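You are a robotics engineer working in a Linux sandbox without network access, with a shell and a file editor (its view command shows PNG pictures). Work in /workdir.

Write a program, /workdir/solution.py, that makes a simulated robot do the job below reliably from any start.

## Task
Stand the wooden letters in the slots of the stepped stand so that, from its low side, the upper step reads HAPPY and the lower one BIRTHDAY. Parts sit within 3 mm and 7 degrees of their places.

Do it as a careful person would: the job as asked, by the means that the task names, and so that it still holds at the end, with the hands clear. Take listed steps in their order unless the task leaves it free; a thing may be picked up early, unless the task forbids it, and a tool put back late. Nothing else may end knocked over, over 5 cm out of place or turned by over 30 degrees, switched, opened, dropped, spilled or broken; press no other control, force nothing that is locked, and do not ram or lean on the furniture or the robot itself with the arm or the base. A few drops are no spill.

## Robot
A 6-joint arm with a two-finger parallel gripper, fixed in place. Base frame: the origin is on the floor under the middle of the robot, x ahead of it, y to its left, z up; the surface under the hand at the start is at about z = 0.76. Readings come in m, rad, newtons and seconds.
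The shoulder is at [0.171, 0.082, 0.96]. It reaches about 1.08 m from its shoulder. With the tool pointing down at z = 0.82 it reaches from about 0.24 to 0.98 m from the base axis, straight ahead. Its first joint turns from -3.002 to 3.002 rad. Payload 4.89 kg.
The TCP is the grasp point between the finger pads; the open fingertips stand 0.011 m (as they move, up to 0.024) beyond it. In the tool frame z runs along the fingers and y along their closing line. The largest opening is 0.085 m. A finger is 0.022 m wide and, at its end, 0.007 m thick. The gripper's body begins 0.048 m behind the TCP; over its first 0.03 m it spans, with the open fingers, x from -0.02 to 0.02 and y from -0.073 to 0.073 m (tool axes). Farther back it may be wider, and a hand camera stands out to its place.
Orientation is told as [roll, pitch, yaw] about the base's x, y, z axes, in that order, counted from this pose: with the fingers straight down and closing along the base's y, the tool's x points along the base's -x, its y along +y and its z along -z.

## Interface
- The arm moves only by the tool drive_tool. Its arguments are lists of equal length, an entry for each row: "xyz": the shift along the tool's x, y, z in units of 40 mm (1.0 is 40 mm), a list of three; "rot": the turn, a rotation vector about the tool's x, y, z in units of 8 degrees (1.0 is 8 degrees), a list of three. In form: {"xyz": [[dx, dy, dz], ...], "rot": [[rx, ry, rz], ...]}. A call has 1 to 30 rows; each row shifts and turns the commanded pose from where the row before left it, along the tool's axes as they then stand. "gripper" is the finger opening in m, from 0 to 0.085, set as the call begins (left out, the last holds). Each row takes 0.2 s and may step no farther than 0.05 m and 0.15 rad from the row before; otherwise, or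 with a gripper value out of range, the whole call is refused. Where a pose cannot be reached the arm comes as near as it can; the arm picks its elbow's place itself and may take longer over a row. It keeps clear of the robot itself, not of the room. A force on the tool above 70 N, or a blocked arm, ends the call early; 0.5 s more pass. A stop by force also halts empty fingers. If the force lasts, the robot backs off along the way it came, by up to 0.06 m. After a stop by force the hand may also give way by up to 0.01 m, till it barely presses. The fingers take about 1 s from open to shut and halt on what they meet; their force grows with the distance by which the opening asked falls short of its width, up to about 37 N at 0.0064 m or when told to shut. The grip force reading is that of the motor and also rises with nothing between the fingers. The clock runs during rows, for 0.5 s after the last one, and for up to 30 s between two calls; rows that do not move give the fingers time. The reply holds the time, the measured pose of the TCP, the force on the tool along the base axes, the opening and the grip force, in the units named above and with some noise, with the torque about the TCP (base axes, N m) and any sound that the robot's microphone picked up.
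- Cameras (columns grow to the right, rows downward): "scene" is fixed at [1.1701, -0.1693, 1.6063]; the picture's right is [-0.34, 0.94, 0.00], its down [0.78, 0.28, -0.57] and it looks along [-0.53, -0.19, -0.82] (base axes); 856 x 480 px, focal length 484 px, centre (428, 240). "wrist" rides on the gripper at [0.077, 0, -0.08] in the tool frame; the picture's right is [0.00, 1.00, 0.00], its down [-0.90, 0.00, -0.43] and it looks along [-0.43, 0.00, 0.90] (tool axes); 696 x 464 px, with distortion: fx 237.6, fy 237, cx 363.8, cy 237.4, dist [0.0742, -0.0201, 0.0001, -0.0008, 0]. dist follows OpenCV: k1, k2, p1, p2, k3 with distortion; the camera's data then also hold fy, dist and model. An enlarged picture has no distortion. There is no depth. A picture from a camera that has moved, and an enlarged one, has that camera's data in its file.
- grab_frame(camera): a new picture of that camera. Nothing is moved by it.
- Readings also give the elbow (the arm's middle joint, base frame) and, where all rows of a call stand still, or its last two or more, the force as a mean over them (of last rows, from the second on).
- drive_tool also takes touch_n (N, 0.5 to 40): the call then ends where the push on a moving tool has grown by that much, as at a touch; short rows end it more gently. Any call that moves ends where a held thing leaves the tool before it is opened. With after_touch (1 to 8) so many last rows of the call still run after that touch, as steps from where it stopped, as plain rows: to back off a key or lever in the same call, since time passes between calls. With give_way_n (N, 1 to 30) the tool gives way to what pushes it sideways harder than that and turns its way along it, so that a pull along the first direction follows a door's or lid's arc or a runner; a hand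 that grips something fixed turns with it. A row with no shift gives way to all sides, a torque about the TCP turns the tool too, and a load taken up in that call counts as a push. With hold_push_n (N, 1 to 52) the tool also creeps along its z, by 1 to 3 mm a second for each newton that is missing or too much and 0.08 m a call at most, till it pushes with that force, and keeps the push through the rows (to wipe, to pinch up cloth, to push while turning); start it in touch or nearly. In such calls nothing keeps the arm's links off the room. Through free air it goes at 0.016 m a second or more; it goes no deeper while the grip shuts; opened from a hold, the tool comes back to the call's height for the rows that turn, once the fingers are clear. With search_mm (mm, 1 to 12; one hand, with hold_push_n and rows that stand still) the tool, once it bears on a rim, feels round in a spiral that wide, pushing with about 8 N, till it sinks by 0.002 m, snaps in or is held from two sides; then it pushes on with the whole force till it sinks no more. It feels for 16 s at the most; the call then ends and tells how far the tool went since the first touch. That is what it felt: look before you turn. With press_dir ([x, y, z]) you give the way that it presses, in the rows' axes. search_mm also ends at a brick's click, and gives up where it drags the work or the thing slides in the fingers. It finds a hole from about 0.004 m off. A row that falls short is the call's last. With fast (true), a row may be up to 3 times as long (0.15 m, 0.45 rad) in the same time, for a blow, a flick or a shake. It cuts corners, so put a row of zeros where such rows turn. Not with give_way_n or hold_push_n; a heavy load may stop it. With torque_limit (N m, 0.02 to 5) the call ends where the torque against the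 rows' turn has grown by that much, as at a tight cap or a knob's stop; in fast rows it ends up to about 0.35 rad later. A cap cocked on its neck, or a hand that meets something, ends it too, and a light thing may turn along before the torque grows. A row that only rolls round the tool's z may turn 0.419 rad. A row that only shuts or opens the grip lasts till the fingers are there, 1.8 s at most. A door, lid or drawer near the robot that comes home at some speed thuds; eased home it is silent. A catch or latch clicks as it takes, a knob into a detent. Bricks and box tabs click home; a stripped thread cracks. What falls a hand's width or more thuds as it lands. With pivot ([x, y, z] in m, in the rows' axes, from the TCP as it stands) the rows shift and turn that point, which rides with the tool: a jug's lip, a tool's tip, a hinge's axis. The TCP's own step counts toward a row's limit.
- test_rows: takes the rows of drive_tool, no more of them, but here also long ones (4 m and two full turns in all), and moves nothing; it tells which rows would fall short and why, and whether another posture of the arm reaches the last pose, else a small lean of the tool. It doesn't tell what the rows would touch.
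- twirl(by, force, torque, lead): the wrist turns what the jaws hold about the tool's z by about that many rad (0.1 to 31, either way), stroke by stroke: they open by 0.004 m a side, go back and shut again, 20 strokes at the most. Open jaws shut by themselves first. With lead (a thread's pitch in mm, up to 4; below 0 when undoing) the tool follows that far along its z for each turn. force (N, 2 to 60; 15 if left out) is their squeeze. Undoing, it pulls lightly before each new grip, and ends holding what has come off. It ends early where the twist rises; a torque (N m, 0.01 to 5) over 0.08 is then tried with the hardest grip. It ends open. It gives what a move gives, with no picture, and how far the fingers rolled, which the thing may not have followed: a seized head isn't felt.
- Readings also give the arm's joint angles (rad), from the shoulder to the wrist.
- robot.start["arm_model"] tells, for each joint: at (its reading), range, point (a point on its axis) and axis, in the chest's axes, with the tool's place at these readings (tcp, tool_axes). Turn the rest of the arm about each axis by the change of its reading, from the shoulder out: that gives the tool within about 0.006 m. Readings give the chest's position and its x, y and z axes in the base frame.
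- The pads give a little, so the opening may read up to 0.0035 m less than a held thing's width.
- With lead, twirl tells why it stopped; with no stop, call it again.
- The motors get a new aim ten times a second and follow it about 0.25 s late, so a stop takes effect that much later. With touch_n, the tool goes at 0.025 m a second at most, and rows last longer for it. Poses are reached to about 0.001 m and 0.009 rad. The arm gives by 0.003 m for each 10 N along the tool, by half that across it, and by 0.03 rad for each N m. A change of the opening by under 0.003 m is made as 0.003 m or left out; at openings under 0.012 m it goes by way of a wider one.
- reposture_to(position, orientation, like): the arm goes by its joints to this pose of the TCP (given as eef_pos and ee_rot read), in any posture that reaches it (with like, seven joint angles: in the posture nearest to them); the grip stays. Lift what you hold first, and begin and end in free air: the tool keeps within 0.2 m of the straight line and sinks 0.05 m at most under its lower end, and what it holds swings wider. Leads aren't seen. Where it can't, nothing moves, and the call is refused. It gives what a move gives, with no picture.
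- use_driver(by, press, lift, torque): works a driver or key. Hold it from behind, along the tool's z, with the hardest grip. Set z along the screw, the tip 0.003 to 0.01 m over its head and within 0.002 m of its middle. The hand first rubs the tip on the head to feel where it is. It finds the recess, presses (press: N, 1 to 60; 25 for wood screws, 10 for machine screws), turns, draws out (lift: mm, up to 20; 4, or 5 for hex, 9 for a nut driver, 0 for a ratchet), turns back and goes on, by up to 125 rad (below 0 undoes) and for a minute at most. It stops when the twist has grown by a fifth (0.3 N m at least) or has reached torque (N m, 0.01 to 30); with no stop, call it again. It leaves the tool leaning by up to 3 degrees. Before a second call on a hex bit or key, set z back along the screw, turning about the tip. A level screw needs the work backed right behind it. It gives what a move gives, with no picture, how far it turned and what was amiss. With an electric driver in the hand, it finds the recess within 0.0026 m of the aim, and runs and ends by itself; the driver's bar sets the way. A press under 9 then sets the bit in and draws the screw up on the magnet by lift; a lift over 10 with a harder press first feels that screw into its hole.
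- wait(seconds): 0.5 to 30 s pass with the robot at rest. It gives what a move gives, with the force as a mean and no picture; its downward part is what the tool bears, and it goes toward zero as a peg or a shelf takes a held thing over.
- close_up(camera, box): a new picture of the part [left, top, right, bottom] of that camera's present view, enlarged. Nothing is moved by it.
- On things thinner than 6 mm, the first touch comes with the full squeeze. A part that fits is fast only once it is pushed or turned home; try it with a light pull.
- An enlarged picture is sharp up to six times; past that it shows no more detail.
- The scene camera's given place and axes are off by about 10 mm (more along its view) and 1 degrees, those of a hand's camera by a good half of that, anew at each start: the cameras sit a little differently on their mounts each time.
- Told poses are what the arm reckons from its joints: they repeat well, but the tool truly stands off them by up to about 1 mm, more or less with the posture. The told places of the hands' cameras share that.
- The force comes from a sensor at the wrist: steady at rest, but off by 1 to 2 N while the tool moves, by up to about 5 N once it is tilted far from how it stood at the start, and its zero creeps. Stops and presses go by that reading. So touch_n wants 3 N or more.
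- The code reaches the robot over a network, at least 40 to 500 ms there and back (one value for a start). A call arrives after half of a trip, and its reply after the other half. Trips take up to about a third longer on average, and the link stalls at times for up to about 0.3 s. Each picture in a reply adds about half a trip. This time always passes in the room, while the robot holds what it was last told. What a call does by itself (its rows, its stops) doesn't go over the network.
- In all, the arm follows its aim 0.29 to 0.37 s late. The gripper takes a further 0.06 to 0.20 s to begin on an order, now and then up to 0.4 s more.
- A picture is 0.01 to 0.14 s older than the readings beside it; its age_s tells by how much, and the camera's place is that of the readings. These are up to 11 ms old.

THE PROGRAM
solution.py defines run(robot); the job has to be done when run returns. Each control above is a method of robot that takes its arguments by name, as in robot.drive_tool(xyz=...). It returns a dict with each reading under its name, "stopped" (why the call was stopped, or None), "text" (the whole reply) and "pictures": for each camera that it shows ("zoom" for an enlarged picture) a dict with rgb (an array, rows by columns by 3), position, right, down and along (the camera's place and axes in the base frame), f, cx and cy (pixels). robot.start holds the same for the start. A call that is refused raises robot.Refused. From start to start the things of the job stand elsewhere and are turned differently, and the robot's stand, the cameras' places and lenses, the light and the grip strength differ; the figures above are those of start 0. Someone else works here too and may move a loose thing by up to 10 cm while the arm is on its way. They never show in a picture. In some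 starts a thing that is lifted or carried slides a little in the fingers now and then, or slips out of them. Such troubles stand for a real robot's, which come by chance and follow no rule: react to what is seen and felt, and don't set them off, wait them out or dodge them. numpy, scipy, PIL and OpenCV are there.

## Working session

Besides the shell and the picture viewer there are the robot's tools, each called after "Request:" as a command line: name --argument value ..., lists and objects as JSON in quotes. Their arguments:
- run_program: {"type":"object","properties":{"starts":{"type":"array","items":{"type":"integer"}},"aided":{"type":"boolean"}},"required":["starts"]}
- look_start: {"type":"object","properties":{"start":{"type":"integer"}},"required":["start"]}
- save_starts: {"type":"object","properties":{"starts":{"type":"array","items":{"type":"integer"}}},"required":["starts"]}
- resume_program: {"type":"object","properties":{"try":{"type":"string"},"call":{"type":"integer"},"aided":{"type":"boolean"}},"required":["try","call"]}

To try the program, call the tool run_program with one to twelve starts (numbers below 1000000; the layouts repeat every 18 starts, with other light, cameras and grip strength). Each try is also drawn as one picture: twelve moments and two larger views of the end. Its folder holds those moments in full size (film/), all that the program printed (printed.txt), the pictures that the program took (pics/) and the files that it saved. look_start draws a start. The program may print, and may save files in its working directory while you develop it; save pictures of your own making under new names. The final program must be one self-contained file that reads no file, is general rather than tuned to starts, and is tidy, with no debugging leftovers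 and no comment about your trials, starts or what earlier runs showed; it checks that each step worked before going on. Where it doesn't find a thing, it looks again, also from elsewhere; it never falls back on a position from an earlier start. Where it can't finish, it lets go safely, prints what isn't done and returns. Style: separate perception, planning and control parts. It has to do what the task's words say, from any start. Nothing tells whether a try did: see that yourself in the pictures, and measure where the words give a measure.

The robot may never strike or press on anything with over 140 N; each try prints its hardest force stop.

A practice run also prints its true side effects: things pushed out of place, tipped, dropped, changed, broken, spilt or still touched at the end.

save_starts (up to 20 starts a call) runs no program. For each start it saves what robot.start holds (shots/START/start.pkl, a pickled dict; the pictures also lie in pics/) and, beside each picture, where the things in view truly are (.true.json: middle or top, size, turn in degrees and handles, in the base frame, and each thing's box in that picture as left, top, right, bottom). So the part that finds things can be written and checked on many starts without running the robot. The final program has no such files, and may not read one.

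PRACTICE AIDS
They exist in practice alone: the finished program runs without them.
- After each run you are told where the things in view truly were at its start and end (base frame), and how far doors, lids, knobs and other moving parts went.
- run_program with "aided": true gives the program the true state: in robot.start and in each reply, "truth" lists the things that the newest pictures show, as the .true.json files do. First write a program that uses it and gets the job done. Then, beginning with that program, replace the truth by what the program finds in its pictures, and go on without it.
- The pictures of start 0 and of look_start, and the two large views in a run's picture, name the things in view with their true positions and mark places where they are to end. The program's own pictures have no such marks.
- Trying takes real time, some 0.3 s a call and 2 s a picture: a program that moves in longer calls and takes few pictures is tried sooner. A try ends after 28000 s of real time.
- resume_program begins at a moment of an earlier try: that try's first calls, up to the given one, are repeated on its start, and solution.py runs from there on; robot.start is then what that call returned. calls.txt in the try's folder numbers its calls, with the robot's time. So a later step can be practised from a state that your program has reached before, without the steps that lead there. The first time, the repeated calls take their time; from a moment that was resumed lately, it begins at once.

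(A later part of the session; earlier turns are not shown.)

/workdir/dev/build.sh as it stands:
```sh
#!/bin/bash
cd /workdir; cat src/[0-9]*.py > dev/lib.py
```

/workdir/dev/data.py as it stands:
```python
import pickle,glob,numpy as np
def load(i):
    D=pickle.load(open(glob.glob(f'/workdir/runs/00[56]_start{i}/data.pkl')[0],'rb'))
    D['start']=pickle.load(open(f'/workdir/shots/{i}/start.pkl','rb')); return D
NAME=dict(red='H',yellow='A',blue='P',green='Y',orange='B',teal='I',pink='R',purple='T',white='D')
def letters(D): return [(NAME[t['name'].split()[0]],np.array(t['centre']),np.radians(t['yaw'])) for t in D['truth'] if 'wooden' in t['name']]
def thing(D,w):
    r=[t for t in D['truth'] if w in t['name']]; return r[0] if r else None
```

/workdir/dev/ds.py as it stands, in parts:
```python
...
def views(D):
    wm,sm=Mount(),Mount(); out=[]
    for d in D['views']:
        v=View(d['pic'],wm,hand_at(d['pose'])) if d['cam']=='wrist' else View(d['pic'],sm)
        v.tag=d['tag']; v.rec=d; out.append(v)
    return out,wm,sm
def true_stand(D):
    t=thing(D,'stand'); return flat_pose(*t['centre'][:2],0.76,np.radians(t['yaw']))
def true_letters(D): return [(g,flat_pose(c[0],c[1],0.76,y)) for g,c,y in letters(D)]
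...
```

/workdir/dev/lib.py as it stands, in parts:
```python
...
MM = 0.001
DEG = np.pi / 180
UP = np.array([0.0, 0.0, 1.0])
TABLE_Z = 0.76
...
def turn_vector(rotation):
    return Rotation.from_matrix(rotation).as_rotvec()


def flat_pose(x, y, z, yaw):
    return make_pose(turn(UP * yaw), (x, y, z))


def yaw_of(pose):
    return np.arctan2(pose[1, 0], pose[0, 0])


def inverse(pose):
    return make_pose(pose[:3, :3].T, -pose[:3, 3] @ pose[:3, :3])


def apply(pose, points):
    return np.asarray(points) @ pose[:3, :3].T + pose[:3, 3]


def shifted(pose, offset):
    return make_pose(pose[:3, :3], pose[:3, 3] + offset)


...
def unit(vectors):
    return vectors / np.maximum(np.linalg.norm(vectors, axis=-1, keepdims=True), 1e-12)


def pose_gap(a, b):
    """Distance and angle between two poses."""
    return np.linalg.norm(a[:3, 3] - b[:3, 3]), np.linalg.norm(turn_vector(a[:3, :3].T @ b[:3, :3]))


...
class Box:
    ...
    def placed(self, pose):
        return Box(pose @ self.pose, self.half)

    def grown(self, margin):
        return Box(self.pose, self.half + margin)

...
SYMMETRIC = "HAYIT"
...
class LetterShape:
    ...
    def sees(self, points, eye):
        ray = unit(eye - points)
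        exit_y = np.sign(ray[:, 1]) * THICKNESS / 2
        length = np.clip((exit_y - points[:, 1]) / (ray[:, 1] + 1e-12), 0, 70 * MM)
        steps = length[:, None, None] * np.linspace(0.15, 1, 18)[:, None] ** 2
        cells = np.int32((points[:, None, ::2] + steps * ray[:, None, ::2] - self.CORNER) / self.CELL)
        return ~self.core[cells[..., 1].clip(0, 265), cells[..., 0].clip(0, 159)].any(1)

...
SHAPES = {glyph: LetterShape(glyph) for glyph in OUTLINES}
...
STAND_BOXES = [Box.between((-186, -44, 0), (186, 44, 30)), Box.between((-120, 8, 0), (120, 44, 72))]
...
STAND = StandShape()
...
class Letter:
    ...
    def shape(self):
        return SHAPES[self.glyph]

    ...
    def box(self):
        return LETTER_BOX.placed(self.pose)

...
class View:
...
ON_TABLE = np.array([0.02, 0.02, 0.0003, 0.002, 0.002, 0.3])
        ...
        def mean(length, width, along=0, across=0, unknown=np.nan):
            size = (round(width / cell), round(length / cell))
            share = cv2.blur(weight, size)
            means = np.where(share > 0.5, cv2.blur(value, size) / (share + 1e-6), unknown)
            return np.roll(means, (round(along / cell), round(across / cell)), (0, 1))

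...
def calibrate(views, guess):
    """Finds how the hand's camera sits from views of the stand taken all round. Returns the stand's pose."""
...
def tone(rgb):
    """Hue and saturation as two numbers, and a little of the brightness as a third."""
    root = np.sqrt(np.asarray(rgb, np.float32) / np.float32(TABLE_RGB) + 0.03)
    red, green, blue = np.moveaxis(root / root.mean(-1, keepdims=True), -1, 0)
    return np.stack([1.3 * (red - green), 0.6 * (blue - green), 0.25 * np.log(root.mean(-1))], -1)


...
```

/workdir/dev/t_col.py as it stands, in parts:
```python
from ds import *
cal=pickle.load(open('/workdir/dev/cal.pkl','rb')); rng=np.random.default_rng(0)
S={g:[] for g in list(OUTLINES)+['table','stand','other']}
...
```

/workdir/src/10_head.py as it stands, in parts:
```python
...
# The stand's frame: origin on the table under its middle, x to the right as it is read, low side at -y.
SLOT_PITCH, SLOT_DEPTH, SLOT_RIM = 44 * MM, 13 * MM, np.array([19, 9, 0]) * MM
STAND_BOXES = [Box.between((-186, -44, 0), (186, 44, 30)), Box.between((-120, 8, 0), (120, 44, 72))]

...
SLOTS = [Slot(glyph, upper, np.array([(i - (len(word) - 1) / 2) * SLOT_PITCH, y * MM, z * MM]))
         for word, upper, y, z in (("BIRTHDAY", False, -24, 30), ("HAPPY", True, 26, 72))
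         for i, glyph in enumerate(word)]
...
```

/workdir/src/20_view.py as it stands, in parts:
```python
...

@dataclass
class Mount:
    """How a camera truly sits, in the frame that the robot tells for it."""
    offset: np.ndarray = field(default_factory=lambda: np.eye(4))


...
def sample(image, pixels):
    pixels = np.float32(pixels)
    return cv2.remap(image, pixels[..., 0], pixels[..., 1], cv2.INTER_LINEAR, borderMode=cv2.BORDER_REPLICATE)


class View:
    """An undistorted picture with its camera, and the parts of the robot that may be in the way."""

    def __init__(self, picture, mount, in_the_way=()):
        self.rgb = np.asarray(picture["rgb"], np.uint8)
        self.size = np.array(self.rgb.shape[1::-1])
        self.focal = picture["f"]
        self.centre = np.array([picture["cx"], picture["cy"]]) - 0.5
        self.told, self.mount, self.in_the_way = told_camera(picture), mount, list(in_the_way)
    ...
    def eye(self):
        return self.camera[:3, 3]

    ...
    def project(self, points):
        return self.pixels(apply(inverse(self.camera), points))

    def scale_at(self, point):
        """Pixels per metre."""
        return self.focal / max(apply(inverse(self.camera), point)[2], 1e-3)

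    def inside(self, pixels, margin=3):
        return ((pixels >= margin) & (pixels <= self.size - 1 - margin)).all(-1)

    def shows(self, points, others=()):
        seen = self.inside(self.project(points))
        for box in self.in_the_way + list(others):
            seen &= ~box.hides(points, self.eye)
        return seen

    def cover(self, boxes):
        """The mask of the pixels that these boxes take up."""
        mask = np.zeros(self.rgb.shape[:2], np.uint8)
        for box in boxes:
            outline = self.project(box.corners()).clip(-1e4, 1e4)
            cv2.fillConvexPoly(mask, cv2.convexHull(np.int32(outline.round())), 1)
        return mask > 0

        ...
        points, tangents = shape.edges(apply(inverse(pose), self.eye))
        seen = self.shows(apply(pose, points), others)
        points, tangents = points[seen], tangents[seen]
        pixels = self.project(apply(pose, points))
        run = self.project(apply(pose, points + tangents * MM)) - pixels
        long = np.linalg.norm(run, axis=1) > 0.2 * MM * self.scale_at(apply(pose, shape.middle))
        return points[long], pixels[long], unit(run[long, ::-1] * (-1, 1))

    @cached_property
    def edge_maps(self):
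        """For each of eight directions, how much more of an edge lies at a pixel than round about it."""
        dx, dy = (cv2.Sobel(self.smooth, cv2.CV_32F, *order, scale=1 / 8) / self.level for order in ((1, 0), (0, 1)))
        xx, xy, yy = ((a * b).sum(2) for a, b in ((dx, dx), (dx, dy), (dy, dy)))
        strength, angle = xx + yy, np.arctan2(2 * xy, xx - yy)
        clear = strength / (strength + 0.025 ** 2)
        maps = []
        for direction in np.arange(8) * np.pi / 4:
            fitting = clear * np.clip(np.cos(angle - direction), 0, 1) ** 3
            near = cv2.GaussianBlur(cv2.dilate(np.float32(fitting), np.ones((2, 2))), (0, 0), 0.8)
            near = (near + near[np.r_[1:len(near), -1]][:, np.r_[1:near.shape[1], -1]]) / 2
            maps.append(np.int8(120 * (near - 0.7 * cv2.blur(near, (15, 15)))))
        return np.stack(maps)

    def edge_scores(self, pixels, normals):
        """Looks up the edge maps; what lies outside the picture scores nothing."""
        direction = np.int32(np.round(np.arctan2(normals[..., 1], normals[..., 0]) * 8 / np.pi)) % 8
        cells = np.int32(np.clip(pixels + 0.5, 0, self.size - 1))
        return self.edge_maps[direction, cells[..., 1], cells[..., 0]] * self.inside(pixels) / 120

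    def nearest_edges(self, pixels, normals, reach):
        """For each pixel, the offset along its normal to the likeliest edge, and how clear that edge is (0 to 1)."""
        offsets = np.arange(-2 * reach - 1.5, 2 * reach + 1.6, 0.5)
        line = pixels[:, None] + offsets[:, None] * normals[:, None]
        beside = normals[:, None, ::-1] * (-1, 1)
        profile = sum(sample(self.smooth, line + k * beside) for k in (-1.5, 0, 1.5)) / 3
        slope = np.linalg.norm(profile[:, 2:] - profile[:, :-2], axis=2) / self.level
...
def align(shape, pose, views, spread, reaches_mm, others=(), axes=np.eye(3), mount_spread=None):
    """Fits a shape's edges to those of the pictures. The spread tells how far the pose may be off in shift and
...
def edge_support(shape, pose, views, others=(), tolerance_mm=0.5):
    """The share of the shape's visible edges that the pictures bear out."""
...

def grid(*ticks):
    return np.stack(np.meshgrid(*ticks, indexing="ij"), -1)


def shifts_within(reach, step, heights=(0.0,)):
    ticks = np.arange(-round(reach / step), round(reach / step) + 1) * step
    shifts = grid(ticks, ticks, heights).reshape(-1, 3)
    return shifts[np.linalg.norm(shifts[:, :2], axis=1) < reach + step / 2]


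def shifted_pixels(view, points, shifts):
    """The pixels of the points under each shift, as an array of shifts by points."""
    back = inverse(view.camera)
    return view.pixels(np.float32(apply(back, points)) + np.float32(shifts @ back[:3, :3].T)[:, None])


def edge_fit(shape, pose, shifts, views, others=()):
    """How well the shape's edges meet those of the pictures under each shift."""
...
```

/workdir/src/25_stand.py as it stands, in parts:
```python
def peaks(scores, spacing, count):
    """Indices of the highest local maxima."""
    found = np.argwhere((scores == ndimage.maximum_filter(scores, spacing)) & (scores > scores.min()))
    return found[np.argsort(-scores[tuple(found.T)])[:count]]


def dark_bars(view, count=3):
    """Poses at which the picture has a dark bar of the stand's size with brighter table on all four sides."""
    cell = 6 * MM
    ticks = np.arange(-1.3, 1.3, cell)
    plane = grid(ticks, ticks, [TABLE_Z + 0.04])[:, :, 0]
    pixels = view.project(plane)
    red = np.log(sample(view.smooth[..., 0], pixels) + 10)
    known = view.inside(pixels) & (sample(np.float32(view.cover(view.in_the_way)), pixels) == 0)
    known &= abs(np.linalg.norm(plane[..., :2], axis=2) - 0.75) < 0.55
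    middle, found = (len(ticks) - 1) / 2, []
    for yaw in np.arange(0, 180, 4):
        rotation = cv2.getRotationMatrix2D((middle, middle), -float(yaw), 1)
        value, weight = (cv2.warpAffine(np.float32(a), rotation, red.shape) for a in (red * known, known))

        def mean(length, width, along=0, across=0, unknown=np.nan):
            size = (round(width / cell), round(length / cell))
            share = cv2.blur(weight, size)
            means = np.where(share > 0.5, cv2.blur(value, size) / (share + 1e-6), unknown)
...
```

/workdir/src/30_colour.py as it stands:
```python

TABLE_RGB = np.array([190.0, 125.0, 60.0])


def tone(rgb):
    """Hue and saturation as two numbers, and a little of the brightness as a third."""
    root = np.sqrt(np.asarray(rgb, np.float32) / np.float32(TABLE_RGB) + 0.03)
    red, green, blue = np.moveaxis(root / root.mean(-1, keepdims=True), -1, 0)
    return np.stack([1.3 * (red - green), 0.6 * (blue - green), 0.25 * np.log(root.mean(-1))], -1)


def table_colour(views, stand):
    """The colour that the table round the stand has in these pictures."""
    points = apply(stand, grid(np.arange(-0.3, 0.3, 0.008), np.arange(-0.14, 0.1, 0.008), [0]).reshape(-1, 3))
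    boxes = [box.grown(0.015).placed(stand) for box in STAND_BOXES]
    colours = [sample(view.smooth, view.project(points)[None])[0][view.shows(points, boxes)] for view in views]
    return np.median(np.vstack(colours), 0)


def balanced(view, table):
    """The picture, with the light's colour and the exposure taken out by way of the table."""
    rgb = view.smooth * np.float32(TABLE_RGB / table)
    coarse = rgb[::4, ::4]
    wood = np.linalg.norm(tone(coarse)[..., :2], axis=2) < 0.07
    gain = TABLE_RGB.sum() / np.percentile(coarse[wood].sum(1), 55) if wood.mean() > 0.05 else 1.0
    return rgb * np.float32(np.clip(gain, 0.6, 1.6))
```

View /workdir/view/a.png

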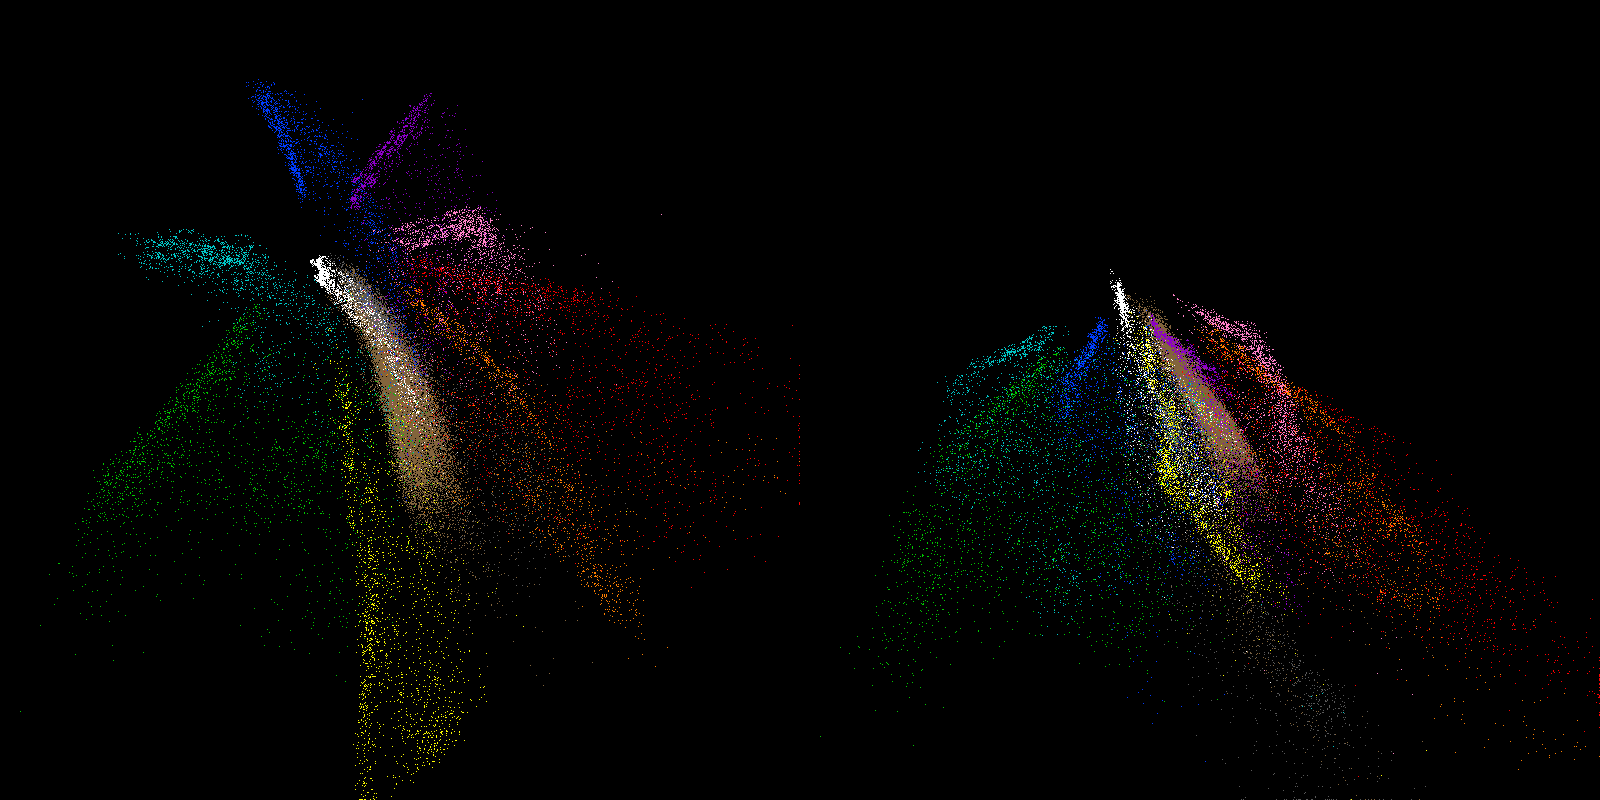

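```bash
cd /workdir/dev && cat > t_pal.py <<'E'
from ds import *
from scipy.cluster.vq import kmeans2
S=pickle.load(open('col.pkl','rb')); rng=np.random.default_rng(0); lines=[]
for g,s in S.items():
    s=s[rng.integers(len(s),size=20000)]; f=tone(s); k=dict(table=10,stand=6).get(g,7)
    best=None
    for seed in range(5):
        c,lab=kmeans2(np.float64(f),k,minit='++',seed=seed); e=np.sqrt(((f-c[lab])**2).mean())
        if best is None or e<best[0]: best=(e,c,lab)
    e,c,lab=best
    P=[s[np.argsort(((f-c[j])**2).sum(1))[:20]].mean(0) for j in range(k)]
    P=sorted(P,key=lambda p:-p.sum())
    print(f'    "{g}": ({e:.3f}, "'+' '.join('%02x%02x%02x'%tuple(np.clip(np.round(p),0,255).astype(int)) for p in P)+'"),', '#',np.round(np.bincount(lab)/len(lab),2).min(), np.max(P).round())
E
python3 t_pal.py
```

```text
    "H": (0.058, "aa5b52 9a3830 85451d 711c11 6a260d 561404 470905"), # 0.05 170.0
    "A": (0.041, "e1b44c c18b1c 9e6622 a97903 9f710a 754408 744501"), # 0.08 225.0
    "P": (0.035, "6b7abb 906c62 3a519e 7f5231 42354a 282947 342426"), # 0.07 187.0
    "Y": (0.053, "699052 7d5a26 365f27 494417 303b11 19390f 322a06"), # 0.07 144.0
    "B": (0.043, "e78666 e06940 b74c20 904b1b 90370c 8b2d05 280601"), # 0.04 231.0
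    "I": (0.039, "668f88 467d79 625d47 29605c 714e26 2e4137 212716"), # 0.08 143.0
    "R": (0.032, "ea91a3 d76d87 a96c3d 93424e 8e4738 6b2929 662818"), # 0.05 234.0
    "T": (0.031, "9f7db5 885da7 6c408b 7c5147 542d42 4f2c1e 37181c"), # 0.06 181.0
    "D": (0.021, "d0c3b4 97816c 846349 66462c 744519 504338 664021"), # 0.03 208.0
    "table": (0.025, "c79a7a b98153 ba7c42 be7c33 b77223 a0612e 9d5b21 8e4e12 432815 3b1804"), # 0.01 199.0
    "stand": (0.037, "6b5549 624634 2d1c11 321904 1c0d05 1c0a02"), # 0.07 107.0
```

```bash
cd /workdir && python3 - <<'E'
s=open('src/20_view.py').read()
a=s.index("class View:")
colour='''TABLE_RGB = np.array([190.0, 125.0, 60.0])
# Each surface as it looks from lit to shaded where the table looks like TABLE_RGB: (spread, share, colours).
PALETTE = {
    "H": (0.065, 1, "aa5b52 9a3830 711c11 6a260d 561404 470905"),
    "A": (0.045, 1, "e1b44c c8a030 c18b1c a97903 9f710a 754408 744501"),
    "P": (0.045, 1, "6b7abb 3a519e 2a3a78 42354a 282947"),
    "Y": (0.060, 1, "699052 365f27 494417 303b11 19390f 322a06"),
    "B": (0.045, 1, "e78666 e06940 d05020 b74c20 90370c 8b2d05"),
    "I": (0.045, 1, "668f88 467d79 625d47 29605c 2e4137"),
    "R": (0.040, 1, "ea91a3 d76d87 93424e 8e4738 6b2929"),
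    "T": (0.040, 1, "9f7db5 885da7 6c408b 542d42 37181c"),
    "D": (0.028, 1, "f0e8dc d0c3b4 b0a490 97816c 846349 504338"),
    "table": (0.028, 8, "e0b8a0 c79a7a b98153 ba7c42 be7c33 c88a30 b77223 a0612e 9d5b21 8e4e12 70400e"),
    "dark": (0.045, 2, "6b5549 624634 432815 2d1c11 321904 1c0d05"),
}
SURFACES = list(PALETTE)


def tone(rgb):
    """Hue and saturation as two numbers, and a little of the brightness as a third."""
    root = np.sqrt(np.asarray(rgb, np.float32) / np.float32(TABLE_RGB) + 0.03)
    red, green, blue = np.moveaxis(root / root.mean(-1, keepdims=True), -1, 0)
    return np.stack([1.3 * (red - green), 0.6 * (blue - green), 0.25 * np.log(root.mean(-1))], -1)


def grid(*ticks):
    return np.stack(np.meshgrid(*ticks, indexing="ij"), -1)


@lru_cache
def surface_odds():
    """For each surface and each of 64 x 64 x 64 colours, the chance (0 to 255) that the colour shows it."""
    tones, densities = tone(grid(*[np.arange(2, 256, 4)] * 3).reshape(-1, 3)), []
    for spread, share, colours in PALETTE.values():
        known = tone([list(bytes.fromhex(colour)) for colour in colours.split()])
        nearness = [np.exp(-0.5 * ((tones - shade) ** 2).sum(1) / spread ** 2) for shade in known]
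        densities.append(share * np.mean(nearness, 0) / spread ** 2)
    return np.uint8(255 * np.array(densities) / (np.sum(densities, 0) + 0.3))


'''
s=s[:a]+colour+s[a:]
s=s.replace('''

def grid(*ticks):
    return np.stack(np.meshgrid(*ticks, indexing="ij"), -1)


def shifts_within''','''

def shifts_within''')
s=s.replace('''    """How a camera truly sits, in the frame that the robot tells for it."""
    offset: np.ndarray = field(default_factory=lambda: np.eye(4))
''','''    """How a camera truly sits, in the frame that the robot tells for it, and how the table looks to it."""
    offset: np.ndarray = field(default_factory=lambda: np.eye(4))
    table_rgb: np.ndarray = field(default_factory=TABLE_RGB.copy)
''')
# palette first
a=s.index("@dataclass\nclass Mount"); b=s.index("TABLE_RGB = np"); c=s.index("class View:")
s=s[:a]+s[b:c]+s[a:b]+s[c:]
s=s.replace('''    @cached_property
    def edge_maps''','''    @cached_property
    def colours(self):
        """Each pixel's place in surface_odds, with the light's colour and the exposure taken out."""
        rgb = self.smooth * np.float32(TABLE_RGB / self.mount.table_rgb)
        coarse = rgb[::4, ::4]
        wood = np.linalg.norm(tone(coarse)[..., :2], axis=2) < 0.07
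        gain = TABLE_RGB.sum() / np.percentile(coarse[wood].sum(1), 55) if wood.mean() > 0.05 else 1.0
        return np.int32(np.clip(rgb * np.clip(gain, 0.6, 1.6), 0, 255) / 4) @ np.int32([4096, 64, 1])

    def chance_of(self, surface, pixels):
        cells = np.int32(np.clip(pixels + 0.5, 0, self.size - 1))
        return surface_odds()[SURFACES.index(surface)][self.colours[cells[..., 1], cells[..., 0]]] / np.float32(255)

    def clear_at(self, pixels, boxes=()):
        """Which pixels lie in the picture and are taken up neither by the robot nor by the boxes."""
        cells = np.int32(np.clip(pixels + 0.5, 0, self.size - 1))
        return self.inside(pixels) & ~self.cover(self.in_the_way + list(boxes))[cells[..., 1], cells[..., 0]]

    @cached_property
    def edge_maps''')
open('src/20_view.py','w').write(s)
s=open('src/25_stand.py').read()
s=s.replace('''    known = view.inside(pixels) & (sample(np.float32(view.cover(view.in_the_way)), pixels) == 0)
    known &= abs(np.linalg.norm(plane[..., :2], axis=2) - 0.75) < 0.55
''','''    known = view.clear_at(pixels) & (abs(np.linalg.norm(plane[..., :2], axis=2) - 0.75) < 0.55)
''')
s+='''

def table_colour(views, stand):
    """The colour that the table round the stand has in these pictures."""
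    points = apply(stand, grid(np.arange(-0.3, 0.3, 0.008), np.arange(-0.14, 0.1, 0.008), [0]).reshape(-1, 3))
    boxes = [box.grown(0.015).placed(stand) for box in STAND_BOXES]
    colours = [sample(view.smooth, view.project(points)[None])[0][view.shows(points, boxes)] for view in views]
    return np.median(np.vstack(colours), 0)
'''
open('src/25_stand.py','w').write(s)
E
rm src/30_colour.py
cat > src/35_letters.py <<'E'


def paint_fit(shape, pose, shifts, views, others=()):
    """How much of the letter's painted surface has its colour in the pictures under each shift."""
    total, count = np.zeros(len(shifts)), 0
    for view in views:
        points = apply(pose, shape.paint[shape.sees(shape.paint, apply(inverse(pose), view.eye))])
        points = points[view.shows(points, others)]
        total += view.chance_of(shape.glyph, shifted_pixels(view, points, shifts)).sum(1)
        count += len(points)
    return total / max(count, 30)


def likeness(shape, pose, views, others=()):
    """How well the pictures bear out a letter at this pose by edges and colour, from 0 to 1."""
    paint = paint_fit(shape, pose, np.zeros((1, 3)), views, others)[0]
    return edge_support(shape, pose, views, others) * min(1.0, paint / 0.3) ** 0.5


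def best_views(views, point, others=(), count=4):
    """The sharpest views of a point, from directions as different as can be had."""
    around = point + 0.02 * np.vstack([np.eye(3), -np.eye(3)])
    left, chosen = [view for view in views if view.shows(around, others).mean() > 0.6], []

    def worth(view):
        apart = [np.linalg.norm(unit(view.eye - point) - unit(other.eye - point)) for other in chosen]
        return min(view.scale_at(point), 2500) * (0.05 + min(apart + [0.5]))

    while left and len(chosen) < count:
        chosen.append(max(left, key=worth))
        left.remove(chosen[-1])
    return chosen


def near(boxes, point, distance=0.2):
    return [box for box in boxes if np.linalg.norm(box.pose[:3, 3] - point) < distance + box.half.max()]


def search_letter(shape, poses, shifts, views, spread, others=(), keep=4):
    """Tries each pose under each shift and fits the best of them. Returns (likeness, pose), the likeliest first."""
    tries = []
    for pose in poses:
        fit = edge_fit(shape, pose, shifts, views, others) + 0.3 * paint_fit(shape, pose, shifts, views, others)
        tries.append((fit.max(), shifted(pose, shifts[fit.argmax()])))
    seeds = []
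    for _, pose in sorted(tries, key=lambda entry: -entry[0]):
        if len(seeds) < keep and all(pose_gap(pose, seed)[1] > 17 * DEG for seed in seeds):
            seeds.append(pose)
    fitted = [align(shape, seed, views, spread, (2.5, 2, 1.5, 1, 0.7, 0.5), others) for seed in seeds]
    return sorted(((likeness(shape, pose, views, others), pose) for pose in fitted), key=lambda entry: -entry[0])


def colour_spots(glyph, views, area, heights, boxes, count):
    """Places of the area (a grid of points on the table) where a small thing of the letter's colour stands."""
    votes = np.zeros(area.shape[:2])
    for height in heights:
        total, weight = np.zeros((2, *area.shape[:2]))
        for view in views:
            pixels = view.project(area + UP * height)
            clear = view.clear_at(pixels) * (view.focal / 500)
            total += clear * view.chance_of(glyph, pixels)
            weight += clear
        votes += total / (weight + 0.5) / len(heights)
    cell = area[1, 0, 0] - area[0, 0, 0]
    contrast = ndimage.gaussian_filter(votes, 7 * MM / cell) - 1.5 * ndimage.gaussian_filter(votes, 30 * MM / cell)
    return [(contrast[tuple(index)], area[tuple(index)]) for index in peaks(contrast, 7, count)]
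E
cat > dev/t_let.py <<'E'
from ds import *
cal=pickle.load(open('/workdir/dev/cal.pkl','rb'))
for i in map(int,sys.argv[1:]):
    D=load(i); V,wm,sm=views(D); T,wm.offset=cal[i]; L=true_letters(D); t=time.time()
    W=[v for v in V if v.tag[0] in('tile','stand','wide')]; wm.table_rgb=table_colour(W,T)
    area=grid(T[0,3]+np.arange(-.6,.6,.005),T[1,3]+np.arange(-.6,.6,.005),[TABLE_Z])[:,:,0]; out=[]
    sb=[b.placed(T) for b in STAND_BOXES]
    for g in SHAPES:
        sp=colour_spots(g,W,area,[.022,.038,.054],sb,6); s=g+':'
        for c,p in sp[:4]:
            d=min(np.linalg.norm(p-q[:3,3]) for h,q in L if h==g)
            s+=(f'[{c*100:.0f}/{d*1000:.0f}]' if d<0.025 else f' {c*100:.0f} ')
        out.append(s)
    print(i,round(time.time()-t),' '.join(out).replace('  ',' '))
E
cd dev; ./build.sh; export OMP_NUM_THREADS=1; (python3 t_let.py 0 1 2 3 4  > /tmp/o1 &  python3 t_let.py 9 11 14 15 16 > /tmp/o2; wait; cat /tmp/o1 /tmp/o2)
```

```text
0 4 H:[30/11][30/10][29/13] 19 A:[52/2][48/2] 10 9 P:[51/2][44/9] 1 1 Y:[47/2][34/5] 11 7 B:[36/8] 13 10 10 I:[38/1] 8 5 3 R:[39/2] 14 10 4 T:[45/4] 1 1 1 D:[32/5] 8 8 6 
1 3 H:[29/9][28/11] 24 15 A:[49/0][39/8] 11 11 P:[50/3][44/5] 2 0 Y:[46/3][40/2] 4 3 B:[33/6] 15 14 14 I:[46/4] 6 4 4 R:[42/4] 16 9 5 T:[49/3] 2 1 1 D:[29/8] 15 7 6 
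2 3 H:[29/10][29/13][28/9] 18 A:[43/1][38/10] 8 6 P:[50/6][40/8] 2 1 Y:[45/3][38/7] 4 1 B:[35/8] 11 9 9 I:[53/4] 6 2 2 R:[41/9] 17 11 9 T:[44/3] 6 1 1 D:[33/4] 8 7 7 
3 3 H:[36/12][26/8][26/13] 15 A:[39/6][37/10] 11 7 P:[54/3][48/3] 1 1 Y:[47/1][32/5] 5 5 B:[40/12] 12 12 10 I:[48/2] 13 10 3 R:[46/4] 16 7 6 T:[43/3] 3 2 1 D:[41/5] 16 7 7 
4 3 H:[31/8][30/15][29/10] 15 A:[48/5][44/4] 9 7 P:[45/3][40/2] 1 1 Y:[48/4][43/4] 6 1 B:[38/4] 16 14 12 I:[51/1] 11 6 5 R:[47/2] 13 9 4 T:[41/1] 3 2 2 D:[42/1] 7 7 7 
9 4 H:[30/10][28/11][27/11] 13 A:[51/2][48/2] 18 12 P:[48/5][48/5] 1 0 Y:[41/1][37/1] 2 0 B:[43/2] 16 13 12 I:[53/3] 13 4 4 R:[39/4] 9 9 6 T:[47/3] 3 2 1 D:[40/1] 7 6 6 
11 3 H:[35/13][31/7] 16 8 A:[45/1][42/4] 10 9 P:[47/1] 5 4 3 Y:[46/2][30/5] 14 7 B:[25/4] 15 11 11 I:[34/3] 7 6 6 R:[49/2] 15 6 3 T:[44/1] 3 2 1 D:[39/2] 20 16 10 
14 3 H:[34/10][27/10] 15 13 A:[39/2][36/3] 23 15 P:[50/4][32/3] 2 2 Y:[46/5][36/1] 11 1 B:[41/8] 16 15 10 I:[36/2] 5 3 3 R:[47/4] 12 9 7 T:[40/3] 3 3 2 D:[35/6] 11 8 7 
15 3 H:[39/11] 21 [16/6] 14 A:[47/1][36/6] 11 10 P:[42/9][41/6] 1 1 Y:[40/0][36/7] 14 3 B:[35/7] 9 9 8 I:[33/6] 5 4 3 R:[37/1] 19 9 7 T:[42/5] 2 2 2 D:[31/3] 8 7 5 
16 3 H: 30 [25/8] 22 21 A:[47/1][21/17] 6 5 P:[51/7][48/4] 5 5 Y:[50/0][48/2] 22 0 B:[22/10][22/13] 10 10 I:[27/8] 7 6 4 R:[44/8] 13 12 8 T:[44/2] 5 3 2 D:[40/4] 11 9 8 
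```

```bash
cd /workdir && cat > dev/t_let.py <<'E'
from ds import *
cal=pickle.load(open('/workdir/dev/cal.pkl','rb'))
for i in map(int,sys.argv[1:]):
    D=load(i); V,wm,sm=views(D); T,wm.offset=cal[i]; L=true_letters(D); t=time.time()
    W=[v for v in V if v.tag[0] in('tile','stand','wide')]; wm.table_rgb=table_colour(W,T)
    area=grid(T[0,3]+np.arange(-.6,.6,.005),T[1,3]+np.arange(-.6,.6,.005),[TABLE_Z])[:,:,0]; out=[]; fp=0; e=[]
    sb=[b.placed(T) for b in STAND_BOXES]
    for g in SHAPES:
        sp=colour_spots(g,W,area,[.022,.038,.054],sb,4); s=g+':'; got=[]
        for c,p in sp[:4]:
            if c<0.1: continue
            vs=best_views(W,p+UP*0.03,sb); poses=[flat_pose(*p,a*DEG) for a in range(0,180 if g in SYMMETRIC else 360,10)]
            r=search_letter(SHAPES[g],poses,shifts_within(0.018,0.002),vs,ON_TABLE,near(sb,p))
            q=min([q for h,q in L if h==g],key=lambda q:pose_gap(q,r[0][1])[0]); d,a=pose_gap(q,r[0][1])
            if g in SYMMETRIC: a=min(a,np.pi-a)
            if d<0.01:
                if any(q is x for x in got): continue
                got.append(q); flip=[x[0] for x in r if pose_gap(x[1],r[0][1])[1]>2.5]
                s+=f'{r[0][0]*100:.0f}'+(f'({flip[0]*100:.0f})' if flip else '')+(f'!{d*1000:.0f}/{a/DEG:.0f}' if d>0.003 or a>0.07 else '')+' '; e.append((d*1000,a/DEG))
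            elif r[0][0]>0.35: s+=f'<{r[0][0]*100:.0f}@{d*1000:.0f}> '
        out.append(s)
    print(i,round(time.time()-t),len(e),np.round(np.median(e,0),1),' '.join(out).replace('  ',' '))
E
cd dev; export OMP_NUM_THREADS=1; (python3 t_let.py 0 1 2 3 4 5 6 7 8 > /tmp/o1 &  python3 t_let.py 9 10 11 12 13 14 15 16 17 > /tmp/o2; wait; cat /tmp/o1 /tmp/o2)
```

```text
0 19 13 [0.5 0.3] H:67 63(63) <39@148> A:74 70 P:66(42) 71(49) Y:69 68 B:66(47) <36@181> <43@194> I:73(34) R:74(46) <37@471> T:70 D:64(51) 
1 18 13 [0.4 0.3] H:71 72 <45@71> A:79 73 P:73(55) 74(50) Y:70 79 B:76(48) <43@768> <61@71> <57@683> I:69 R:65(47) <40@215> T:72(72) D:69(56) 
2 17 13 [2.1 0.7] H:45 44 <36@185> A:65 58!5/1 P:57(44) 51(50)!4/0 Y:43 48 B:60(49) I:46 R:42(32) <39@158> T:46!3/4 D:57(47)!3/1 
3 19 13 [4.9 1.7] H:58(39)!6/1 31(25)!1/4 <41@347> A:55!6/2 49!9/2 P:34(33)!5/176 32(29)!1/5 Y:55 59(58)!7/0 B:60(44)!7/2 I:31!5/2 R:59(46)!3/1 T:54!3/2 D:62(47)!4/0 <36@515> 
4 16 13 [2.7 1.6] H:37!4/0 42!4/2 A:48(48) 52!5/2 P:50(41) 45(28)!8/1 Y:46 45!4/5 B:35(26)!2/7 I:59 R:39(29) T:45!5/5 D:57(46) 
5 18 13 [1.1 0.2] H:76(75) 61 <53@354> <47@141> A:80 77 P:66(44) 71(49) Y:71(70) 70 B:63(46) I:74 R:71(52) <41@355> T:64 D:64(50) 
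6 18 11 [1.6 0.8] H:53 45 A:51(40) 64!3/1 P:50(36)!3/1 Y:44(42) 65(39) B:60(49) I:62(62) R: T:71 D:55(40) 
7 24 11 [1.2 0.4] H:64 45 <61@292> A:57 64 P:43(38)!1/7 68(61) Y:54(25) 67(67) B:67(50) <66@116> I:57 R:<36@240> T: D:76(56) 
8 22 13 [1.2 0.8] H:50 52 A:60 60(45) P:43(37) 57(47) Y:53 75!3/1 B:65(58) I:56!1/4 R:54(33) T:56 D:51(51)!3/180 <55@276> 
9 21 13 [0.7 0.2] H:67 72 A:72 69(69) P:70(57) 68(49) Y:74(27) 72 B:69(44) <55@115> I:68(67) R:64(45) T:70 D:77(62) 
10 19 13 [1.6 0.6] H:68 74!4/2 <45@853> A:62(45) 66!3/1 P:50(37) 67(47) Y:51(51) 72(34)!3/0 B:53(39) I:53 <37@228> R:72(46) <38@63> T:67 D:58(44) 
11 20 12 [1.4 0.8] H:62 51(29) <55@207> A:60 67 P:65(56) Y:64(31) 68 <51@156> B:56(56) <60@215> I:68 R:44(39) T:58 D:52(41) 
12 18 11 [0.8 0.5] H:68 68 A:66 70(70) P:72(51) 60(38) Y:57 58 B:62(49) <36@296> I:69 R:62(39) T: D:
13 16 13 [0.9 0.5] H:54(38) 57 A:64 67 P:63(53) 67(46) Y:64(25) 53 B:62(42) I:69(69) R:59(42) <39@266> T:57 D:58(44) 
14 19 13 [0.9 0.4] H:63 61 <41@272> A:73 70!4/7 P:62(44) 71(62) Y:63 64(63) B:58(46) <47@298> <44@402> I:73 R:67(42) <36@602> T:61 D:63(49) 
15 17 13 [2.4 0.7] H:58(43) <44@209> 54 <38@254> A:57(56) 70(70)!5/2 P:48(32) 54(38) Y:52 71(71)!4/2 <41@84> B:65(50) I:56 R:57(38) <40@206> T:52(52) D:53(37) 
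16 23 12 [1.4 0.3] H:<44@71> 75 A:70 78!4/0 P:62(42) 73(52) Y:61 69 <38@166> B:81(47) I:84!3/0 R:61(39) <45@258> T:75 D:67(52) 
17 22 12 [1.1 0.7] H:62 <59@124> A:58 74(40) P:63(46) 54(52) Y:70 62 B:67(47) I:55 R:62(41) T:71 D:72(61) 
```

```bash
cd /workdir && cat > dev/t_stand.py <<'E'
from ds import *
cal={}
for i in map(int,sys.argv[2:]):
    D=load(i); V,wm,sm=views(D); T0=true_stand(D); t1=time.time(); g=T0@flat_pose(0.005,0.005,0,0.01)
    S=[v for v in V if v.tag[0] in('stand','tile','wide')]; S=[v for v in S if v.shows(apply(g,STAND.points)).mean()>0.4]
    T=calibrate(S,g); L=true_letters(D); sb=[b.placed(T) for b in STAND_BOXES]; W=[v for v in V if v.tag[0]!='scene']; e=[]
    for gl,q in L:
        vs=best_views(W,q[:3,3]+UP*0.03,sb)
        if vs:
            p=align(SHAPES[gl],q,vs,ON_TABLE,(3,2,1.5,1,.7,.5),sb); e.append(np.r_[(p-q)[:2,3]*1000,(yaw_of(inverse(q)@p))/DEG,edge_support(SHAPES[gl],p,vs,sb)])
    e=np.array(e)
    print(i,len(S),np.round((T[:3,3]-T0[:3,3])*1000,1),round(np.degrees(yaw_of(T)-yaw_of(T0)),2),np.round(wm.offset[:3,3]*1000,1),np.round(turn_vector(wm.offset[:3,:3])*1000),np.round(np.percentile([edge_support(STAND,T,[v]) for v in S],[0,50]),2),round(time.time()-t1),'|',np.round(np.median(e,0),2),np.round(np.std(e,0),1)[:3])
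    cal[i]=(T,wm.offset)
pickle.dump(cal,open(f'/tmp/cal{sys.argv[1]}.pkl','wb'))
E
cd dev; ./build.sh; export OMP_NUM_THREADS=1; (python3 t_stand.py a 0 1 2 3 4 5 6 7 8 > /tmp/o1 &  python3 t_stand.py b 9 10 11 12 13 14 15 16 17 > /tmp/o2; wait; cat /tmp/o1 /tmp/o2)
```

```text
0 13 [-0.5  0.3 -0.7] -0.15 [ 2.1 -0.  -8.1] [-3.  4. -1.] [0.69 0.79] 6 | [-0.17  0.2  -0.12  0.71] [0.4 0.4 0.4]
1 13 [-0.1  0.5 -0.3] -0.18 [-2.5  0.   0.2] [-7. -0. -2.] [0.76 0.81] 6 | [0.   0.15 0.2  0.73] [0.3 0.3 0.4]
2 13 [-0.6 -0.  -1. ] -0.32 [-1.   4.2 -8.9] [-8. -4. -2.] [0.75 0.83] 6 | [-0.42  0.16  0.09  0.79] [0.3 0.2 0.4]
3 13 [-0.9  0.3 -1.6] -0.31 [ -2.9  -5.4 -13.6] [ 3.  1. -7.] [0.72 0.77] 6 | [-0.74  0.94 -0.14  0.72] [0.5 0.5 1. ]
4 13 [-0.1  0.3 -1.8] 0.03 [ 6.2  2.7 -8.4] [-5. -3. -0.] [0.73 0.82] 4 | [-0.12  0.31 -0.1   0.72] [0.3 0.4 0.7]
5 13 [-0.2  0.8 -2.1] 0.08 [-1.4 -4.4 -1.2] [ 13.  -6. -10.] [0.73 0.82] 6 | [ 0.12  0.59 -0.04  0.73] [0.3 0.4 0.4]
6 13 [-1.2  0.6 -1.4] -0.16 [ 5.2 -2.9  5.5] [ -3.  -3. -13.] [0.73 0.81] 5 | [-1.33  0.39  0.24  0.71] [0.4 0.3 0.6]
7 13 [-0.1 -0.1 -0.8] 0.16 [-0.4  0.8 -4.1] [-11.   5.  -1.] [0.77 0.82] 4 | [0.37 0.17 0.12 0.74] [0.4 0.3 0.4]
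8 13 [-0.   0.5 -0.3] 0.3 [ 2.8 -2.6 -9.3] [-3. -4. -7.] [0.74 0.82] 4 | [0.47 0.15 0.07 0.72] [0.5 0.3 0.3]
9 13 [ 0.5 -0.3 -0.2] 0.16 [ -3.3  -0.2 -18. ] [12.  2.  2.] [0.73 0.8 ] 7 | [ 0.25 -0.17 -0.47  0.72] [0.4 0.3 0.2]
10 13 [ 0.4  0.1 -0.5] 0.03 [-1.7 -3.6  0.7] [10.  1. -9.] [0.69 0.82] 7 | [ 1.07  0.2  -0.08  0.77] [0.4 0.3 0.5]
11 13 [ 0.1 -0.  -0.9] 0.52 [ 0.3 -1.2  3.5] [-1.  5. -5.] [0.73 0.83] 6 | [-0.29  0.19 -0.12  0.73] [0.4 0.3 0.4]
12 13 [ 0.1  0.  -0.9] -0.12 [-7.2  3.2  6.8] [ 0.  2. -7.] [0.76 0.81] 6 | [ 0.2  -0.13  0.1   0.74] [0.2 0.5 0.3]
13 13 [ 0.6  0.1 -1. ] -0.38 [-0.8  7.   2.3] [  5. -16.  -7.] [0.68 0.78] 5 | [ 0.24 -0.07 -0.24  0.68] [0.3 0.2 0.6]
14 13 [-0.7  0.3 -2.1] 0.07 [1.2 2.1 0.4] [-3. -4.  5.] [0.7  0.82] 4 | [-0.31  0.34  0.08  0.68] [0.7 0.7 1.8]
15 13 [ 0.5  0.3 -1. ] -0.2 [-2.5  0.1  6. ] [ 7. -1. -6.] [0.72 0.78] 4 | [1.12 0.33 0.04 0.72] [0.4 0.6 0.8]
16 13 [ 0.9  0.9 -0.9] -0.06 [ 0.8 -0.5  7.7] [-2. 10. -7.] [0.69 0.77] 4 | [ 0.88  0.78 -0.24  0.75] [0.5 0.3 0.4]
17 13 [ 0.1  0.4 -2.1] 0.48 [-2.  -2.1 -7.4] [-5. -2. -7.] [0.77 0.83] 5 | [ 0.28  0.07 -0.21  0.72] [0.4 0.4 1. ]
```

```bash
cd /workdir && sed -i 's/44 \* MM, 13 \* MM/44 * MM, 12 * MM/; s/(186, 44, 30))/(186, 44, 29))/; s/("BIRTHDAY", False, -24, 30)/("BIRTHDAY", False, -24, 29)/' src/10_head.py && cd dev && ./build.sh; export OMP_NUM_THREADS=1; (python3 t_stand.py a 0 1 2 3 4 5 6 7 8 > /tmp/o1 &  python3 t_stand.py b 9 10 11 12 13 14 15 16 17 > /tmp/o2; wait; cat /tmp/o1 /tmp/o2 | cut -c1-200);  python3 -c "
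import pickle
c=pickle.load(open('/tmp/cala.pkl','rb')); c.update(pickle.load(open('/tmp/calb.pkl','rb'))); pickle.dump(c,open('cal.pkl','wb'))"
```

```text
0 13 [-0.5  0.3 -0.3] -0.14 [ 2.1  0.  -8. ] [-2.  4. -1.] [0.76 0.82] 5 | [-0.23  0.24 -0.18  0.71] [0.3 0.4 0.4]
1 13 [-0.   0.5  0.1] -0.18 [-2.7  0.2  0.5] [-6.  0. -2.] [0.77 0.83] 4 | [-0.12  0.16  0.26  0.74] [0.4 0.3 0.4]
2 13 [-0.6  0.  -0.7] -0.33 [-1.   4.2 -8.6] [-8. -4. -2.] [0.82 0.86] 5 | [-0.45  0.1   0.1   0.78] [0.4 0.2 0.4]
3 13 [-0.8  0.3 -1.2] -0.31 [ -2.8  -5.4 -13.5] [ 3.  1. -7.] [0.76 0.82] 5 | [-0.77  0.89 -0.13  0.72] [0.5 0.5 1. ]
4 13 [-0.1  0.3 -1.4] 0.03 [ 6.2  2.6 -8.3] [-5. -4. -0.] [0.77 0.87] 5 | [-0.13  0.31 -0.1   0.71] [0.3 0.4 0.7]
5 13 [-0.2  0.8 -1.7] 0.08 [-1.4 -4.4 -1.2] [ 13.  -6. -10.] [0.8  0.87] 5 | [ 0.05  0.58 -0.02  0.72] [0.3 0.3 0.5]
6 13 [-1.2  0.6 -1. ] -0.16 [ 5.2 -3.   5.7] [ -2.  -3. -13.] [0.79 0.84] 4 | [-1.36  0.37  0.36  0.7 ] [0.4 0.3 0.6]
7 13 [-0.  -0.1 -0.5] 0.17 [-0.3  1.  -3.6] [-9.  5. -1.] [0.81 0.83] 4 | [0.22 0.07 0.13 0.73] [0.4 0.3 0.4]
8 13 [-0.   0.5  0.1] 0.3 [ 2.9 -2.6 -9.1] [-3. -4. -7.] [0.76 0.86] 4 | [0.42 0.07 0.03 0.72] [0.4 0.3 0.3]
9 13 [ 0.6 -0.3  0.3] 0.17 [ -3.3  -0.4 -18. ] [11.  2.  2.] [0.75 0.84] 4 | [ 0.25 -0.21 -0.47  0.73] [0.4 0.3 0.2]
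10 13 [0.4 0.1 0. ] 0.03 [-1.6 -3.7  0.8] [10.  0. -9.] [0.75 0.86] 5 | [ 1.12  0.16 -0.08  0.78] [0.4 0.3 0.5]
11 13 [ 0.1 -0.  -0.5] 0.52 [ 0.4 -1.1  3.8] [-1.  5. -5.] [0.76 0.85] 5 | [-0.32  0.14 -0.12  0.73] [0.3 0.3 0.4]
12 13 [ 0.2  0.  -0.5] -0.12 [-7.   3.1  7.1] [ 0.  2. -7.] [0.79 0.84] 5 | [ 0.21 -0.23  0.06  0.74] [0.2 0.5 0.3]
13 13 [ 0.7  0.1 -0.7] -0.38 [-0.7  6.9  2.6] [  5. -16.  -7.] [0.73 0.81] 5 | [ 0.24 -0.12 -0.34  0.68] [0.3 0.2 0.6]
14 13 [-0.7  0.3 -1.7] 0.07 [1.3 2.1 0.6] [-3. -4.  6.] [0.77 0.84] 5 | [-0.3   0.34  0.08  0.67] [0.7 0.7 1.8]
15 13 [ 0.6  0.1 -0.5] -0.19 [-2.4  0.2  6.3] [ 8. -2. -7.] [0.74 0.79] 5 | [1.09 0.31 0.02 0.71] [0.4 0.6 0.7]
16 13 [ 1.1  0.8 -0.4] -0.07 [ 0.9 -0.3  7.8] [-1.  9. -6.] [0.76 0.81] 5 | [ 0.81  0.64 -0.24  0.75] [0.4 0.3 0.4]
17 13 [ 0.1  0.4 -1.7] 0.48 [-1.8 -1.9 -7.2] [-4. -3. -7.] [0.8  0.86] 4 | [ 0.23 -0.04 -0.16  0.73] [0.5 0.4 1. ]
```

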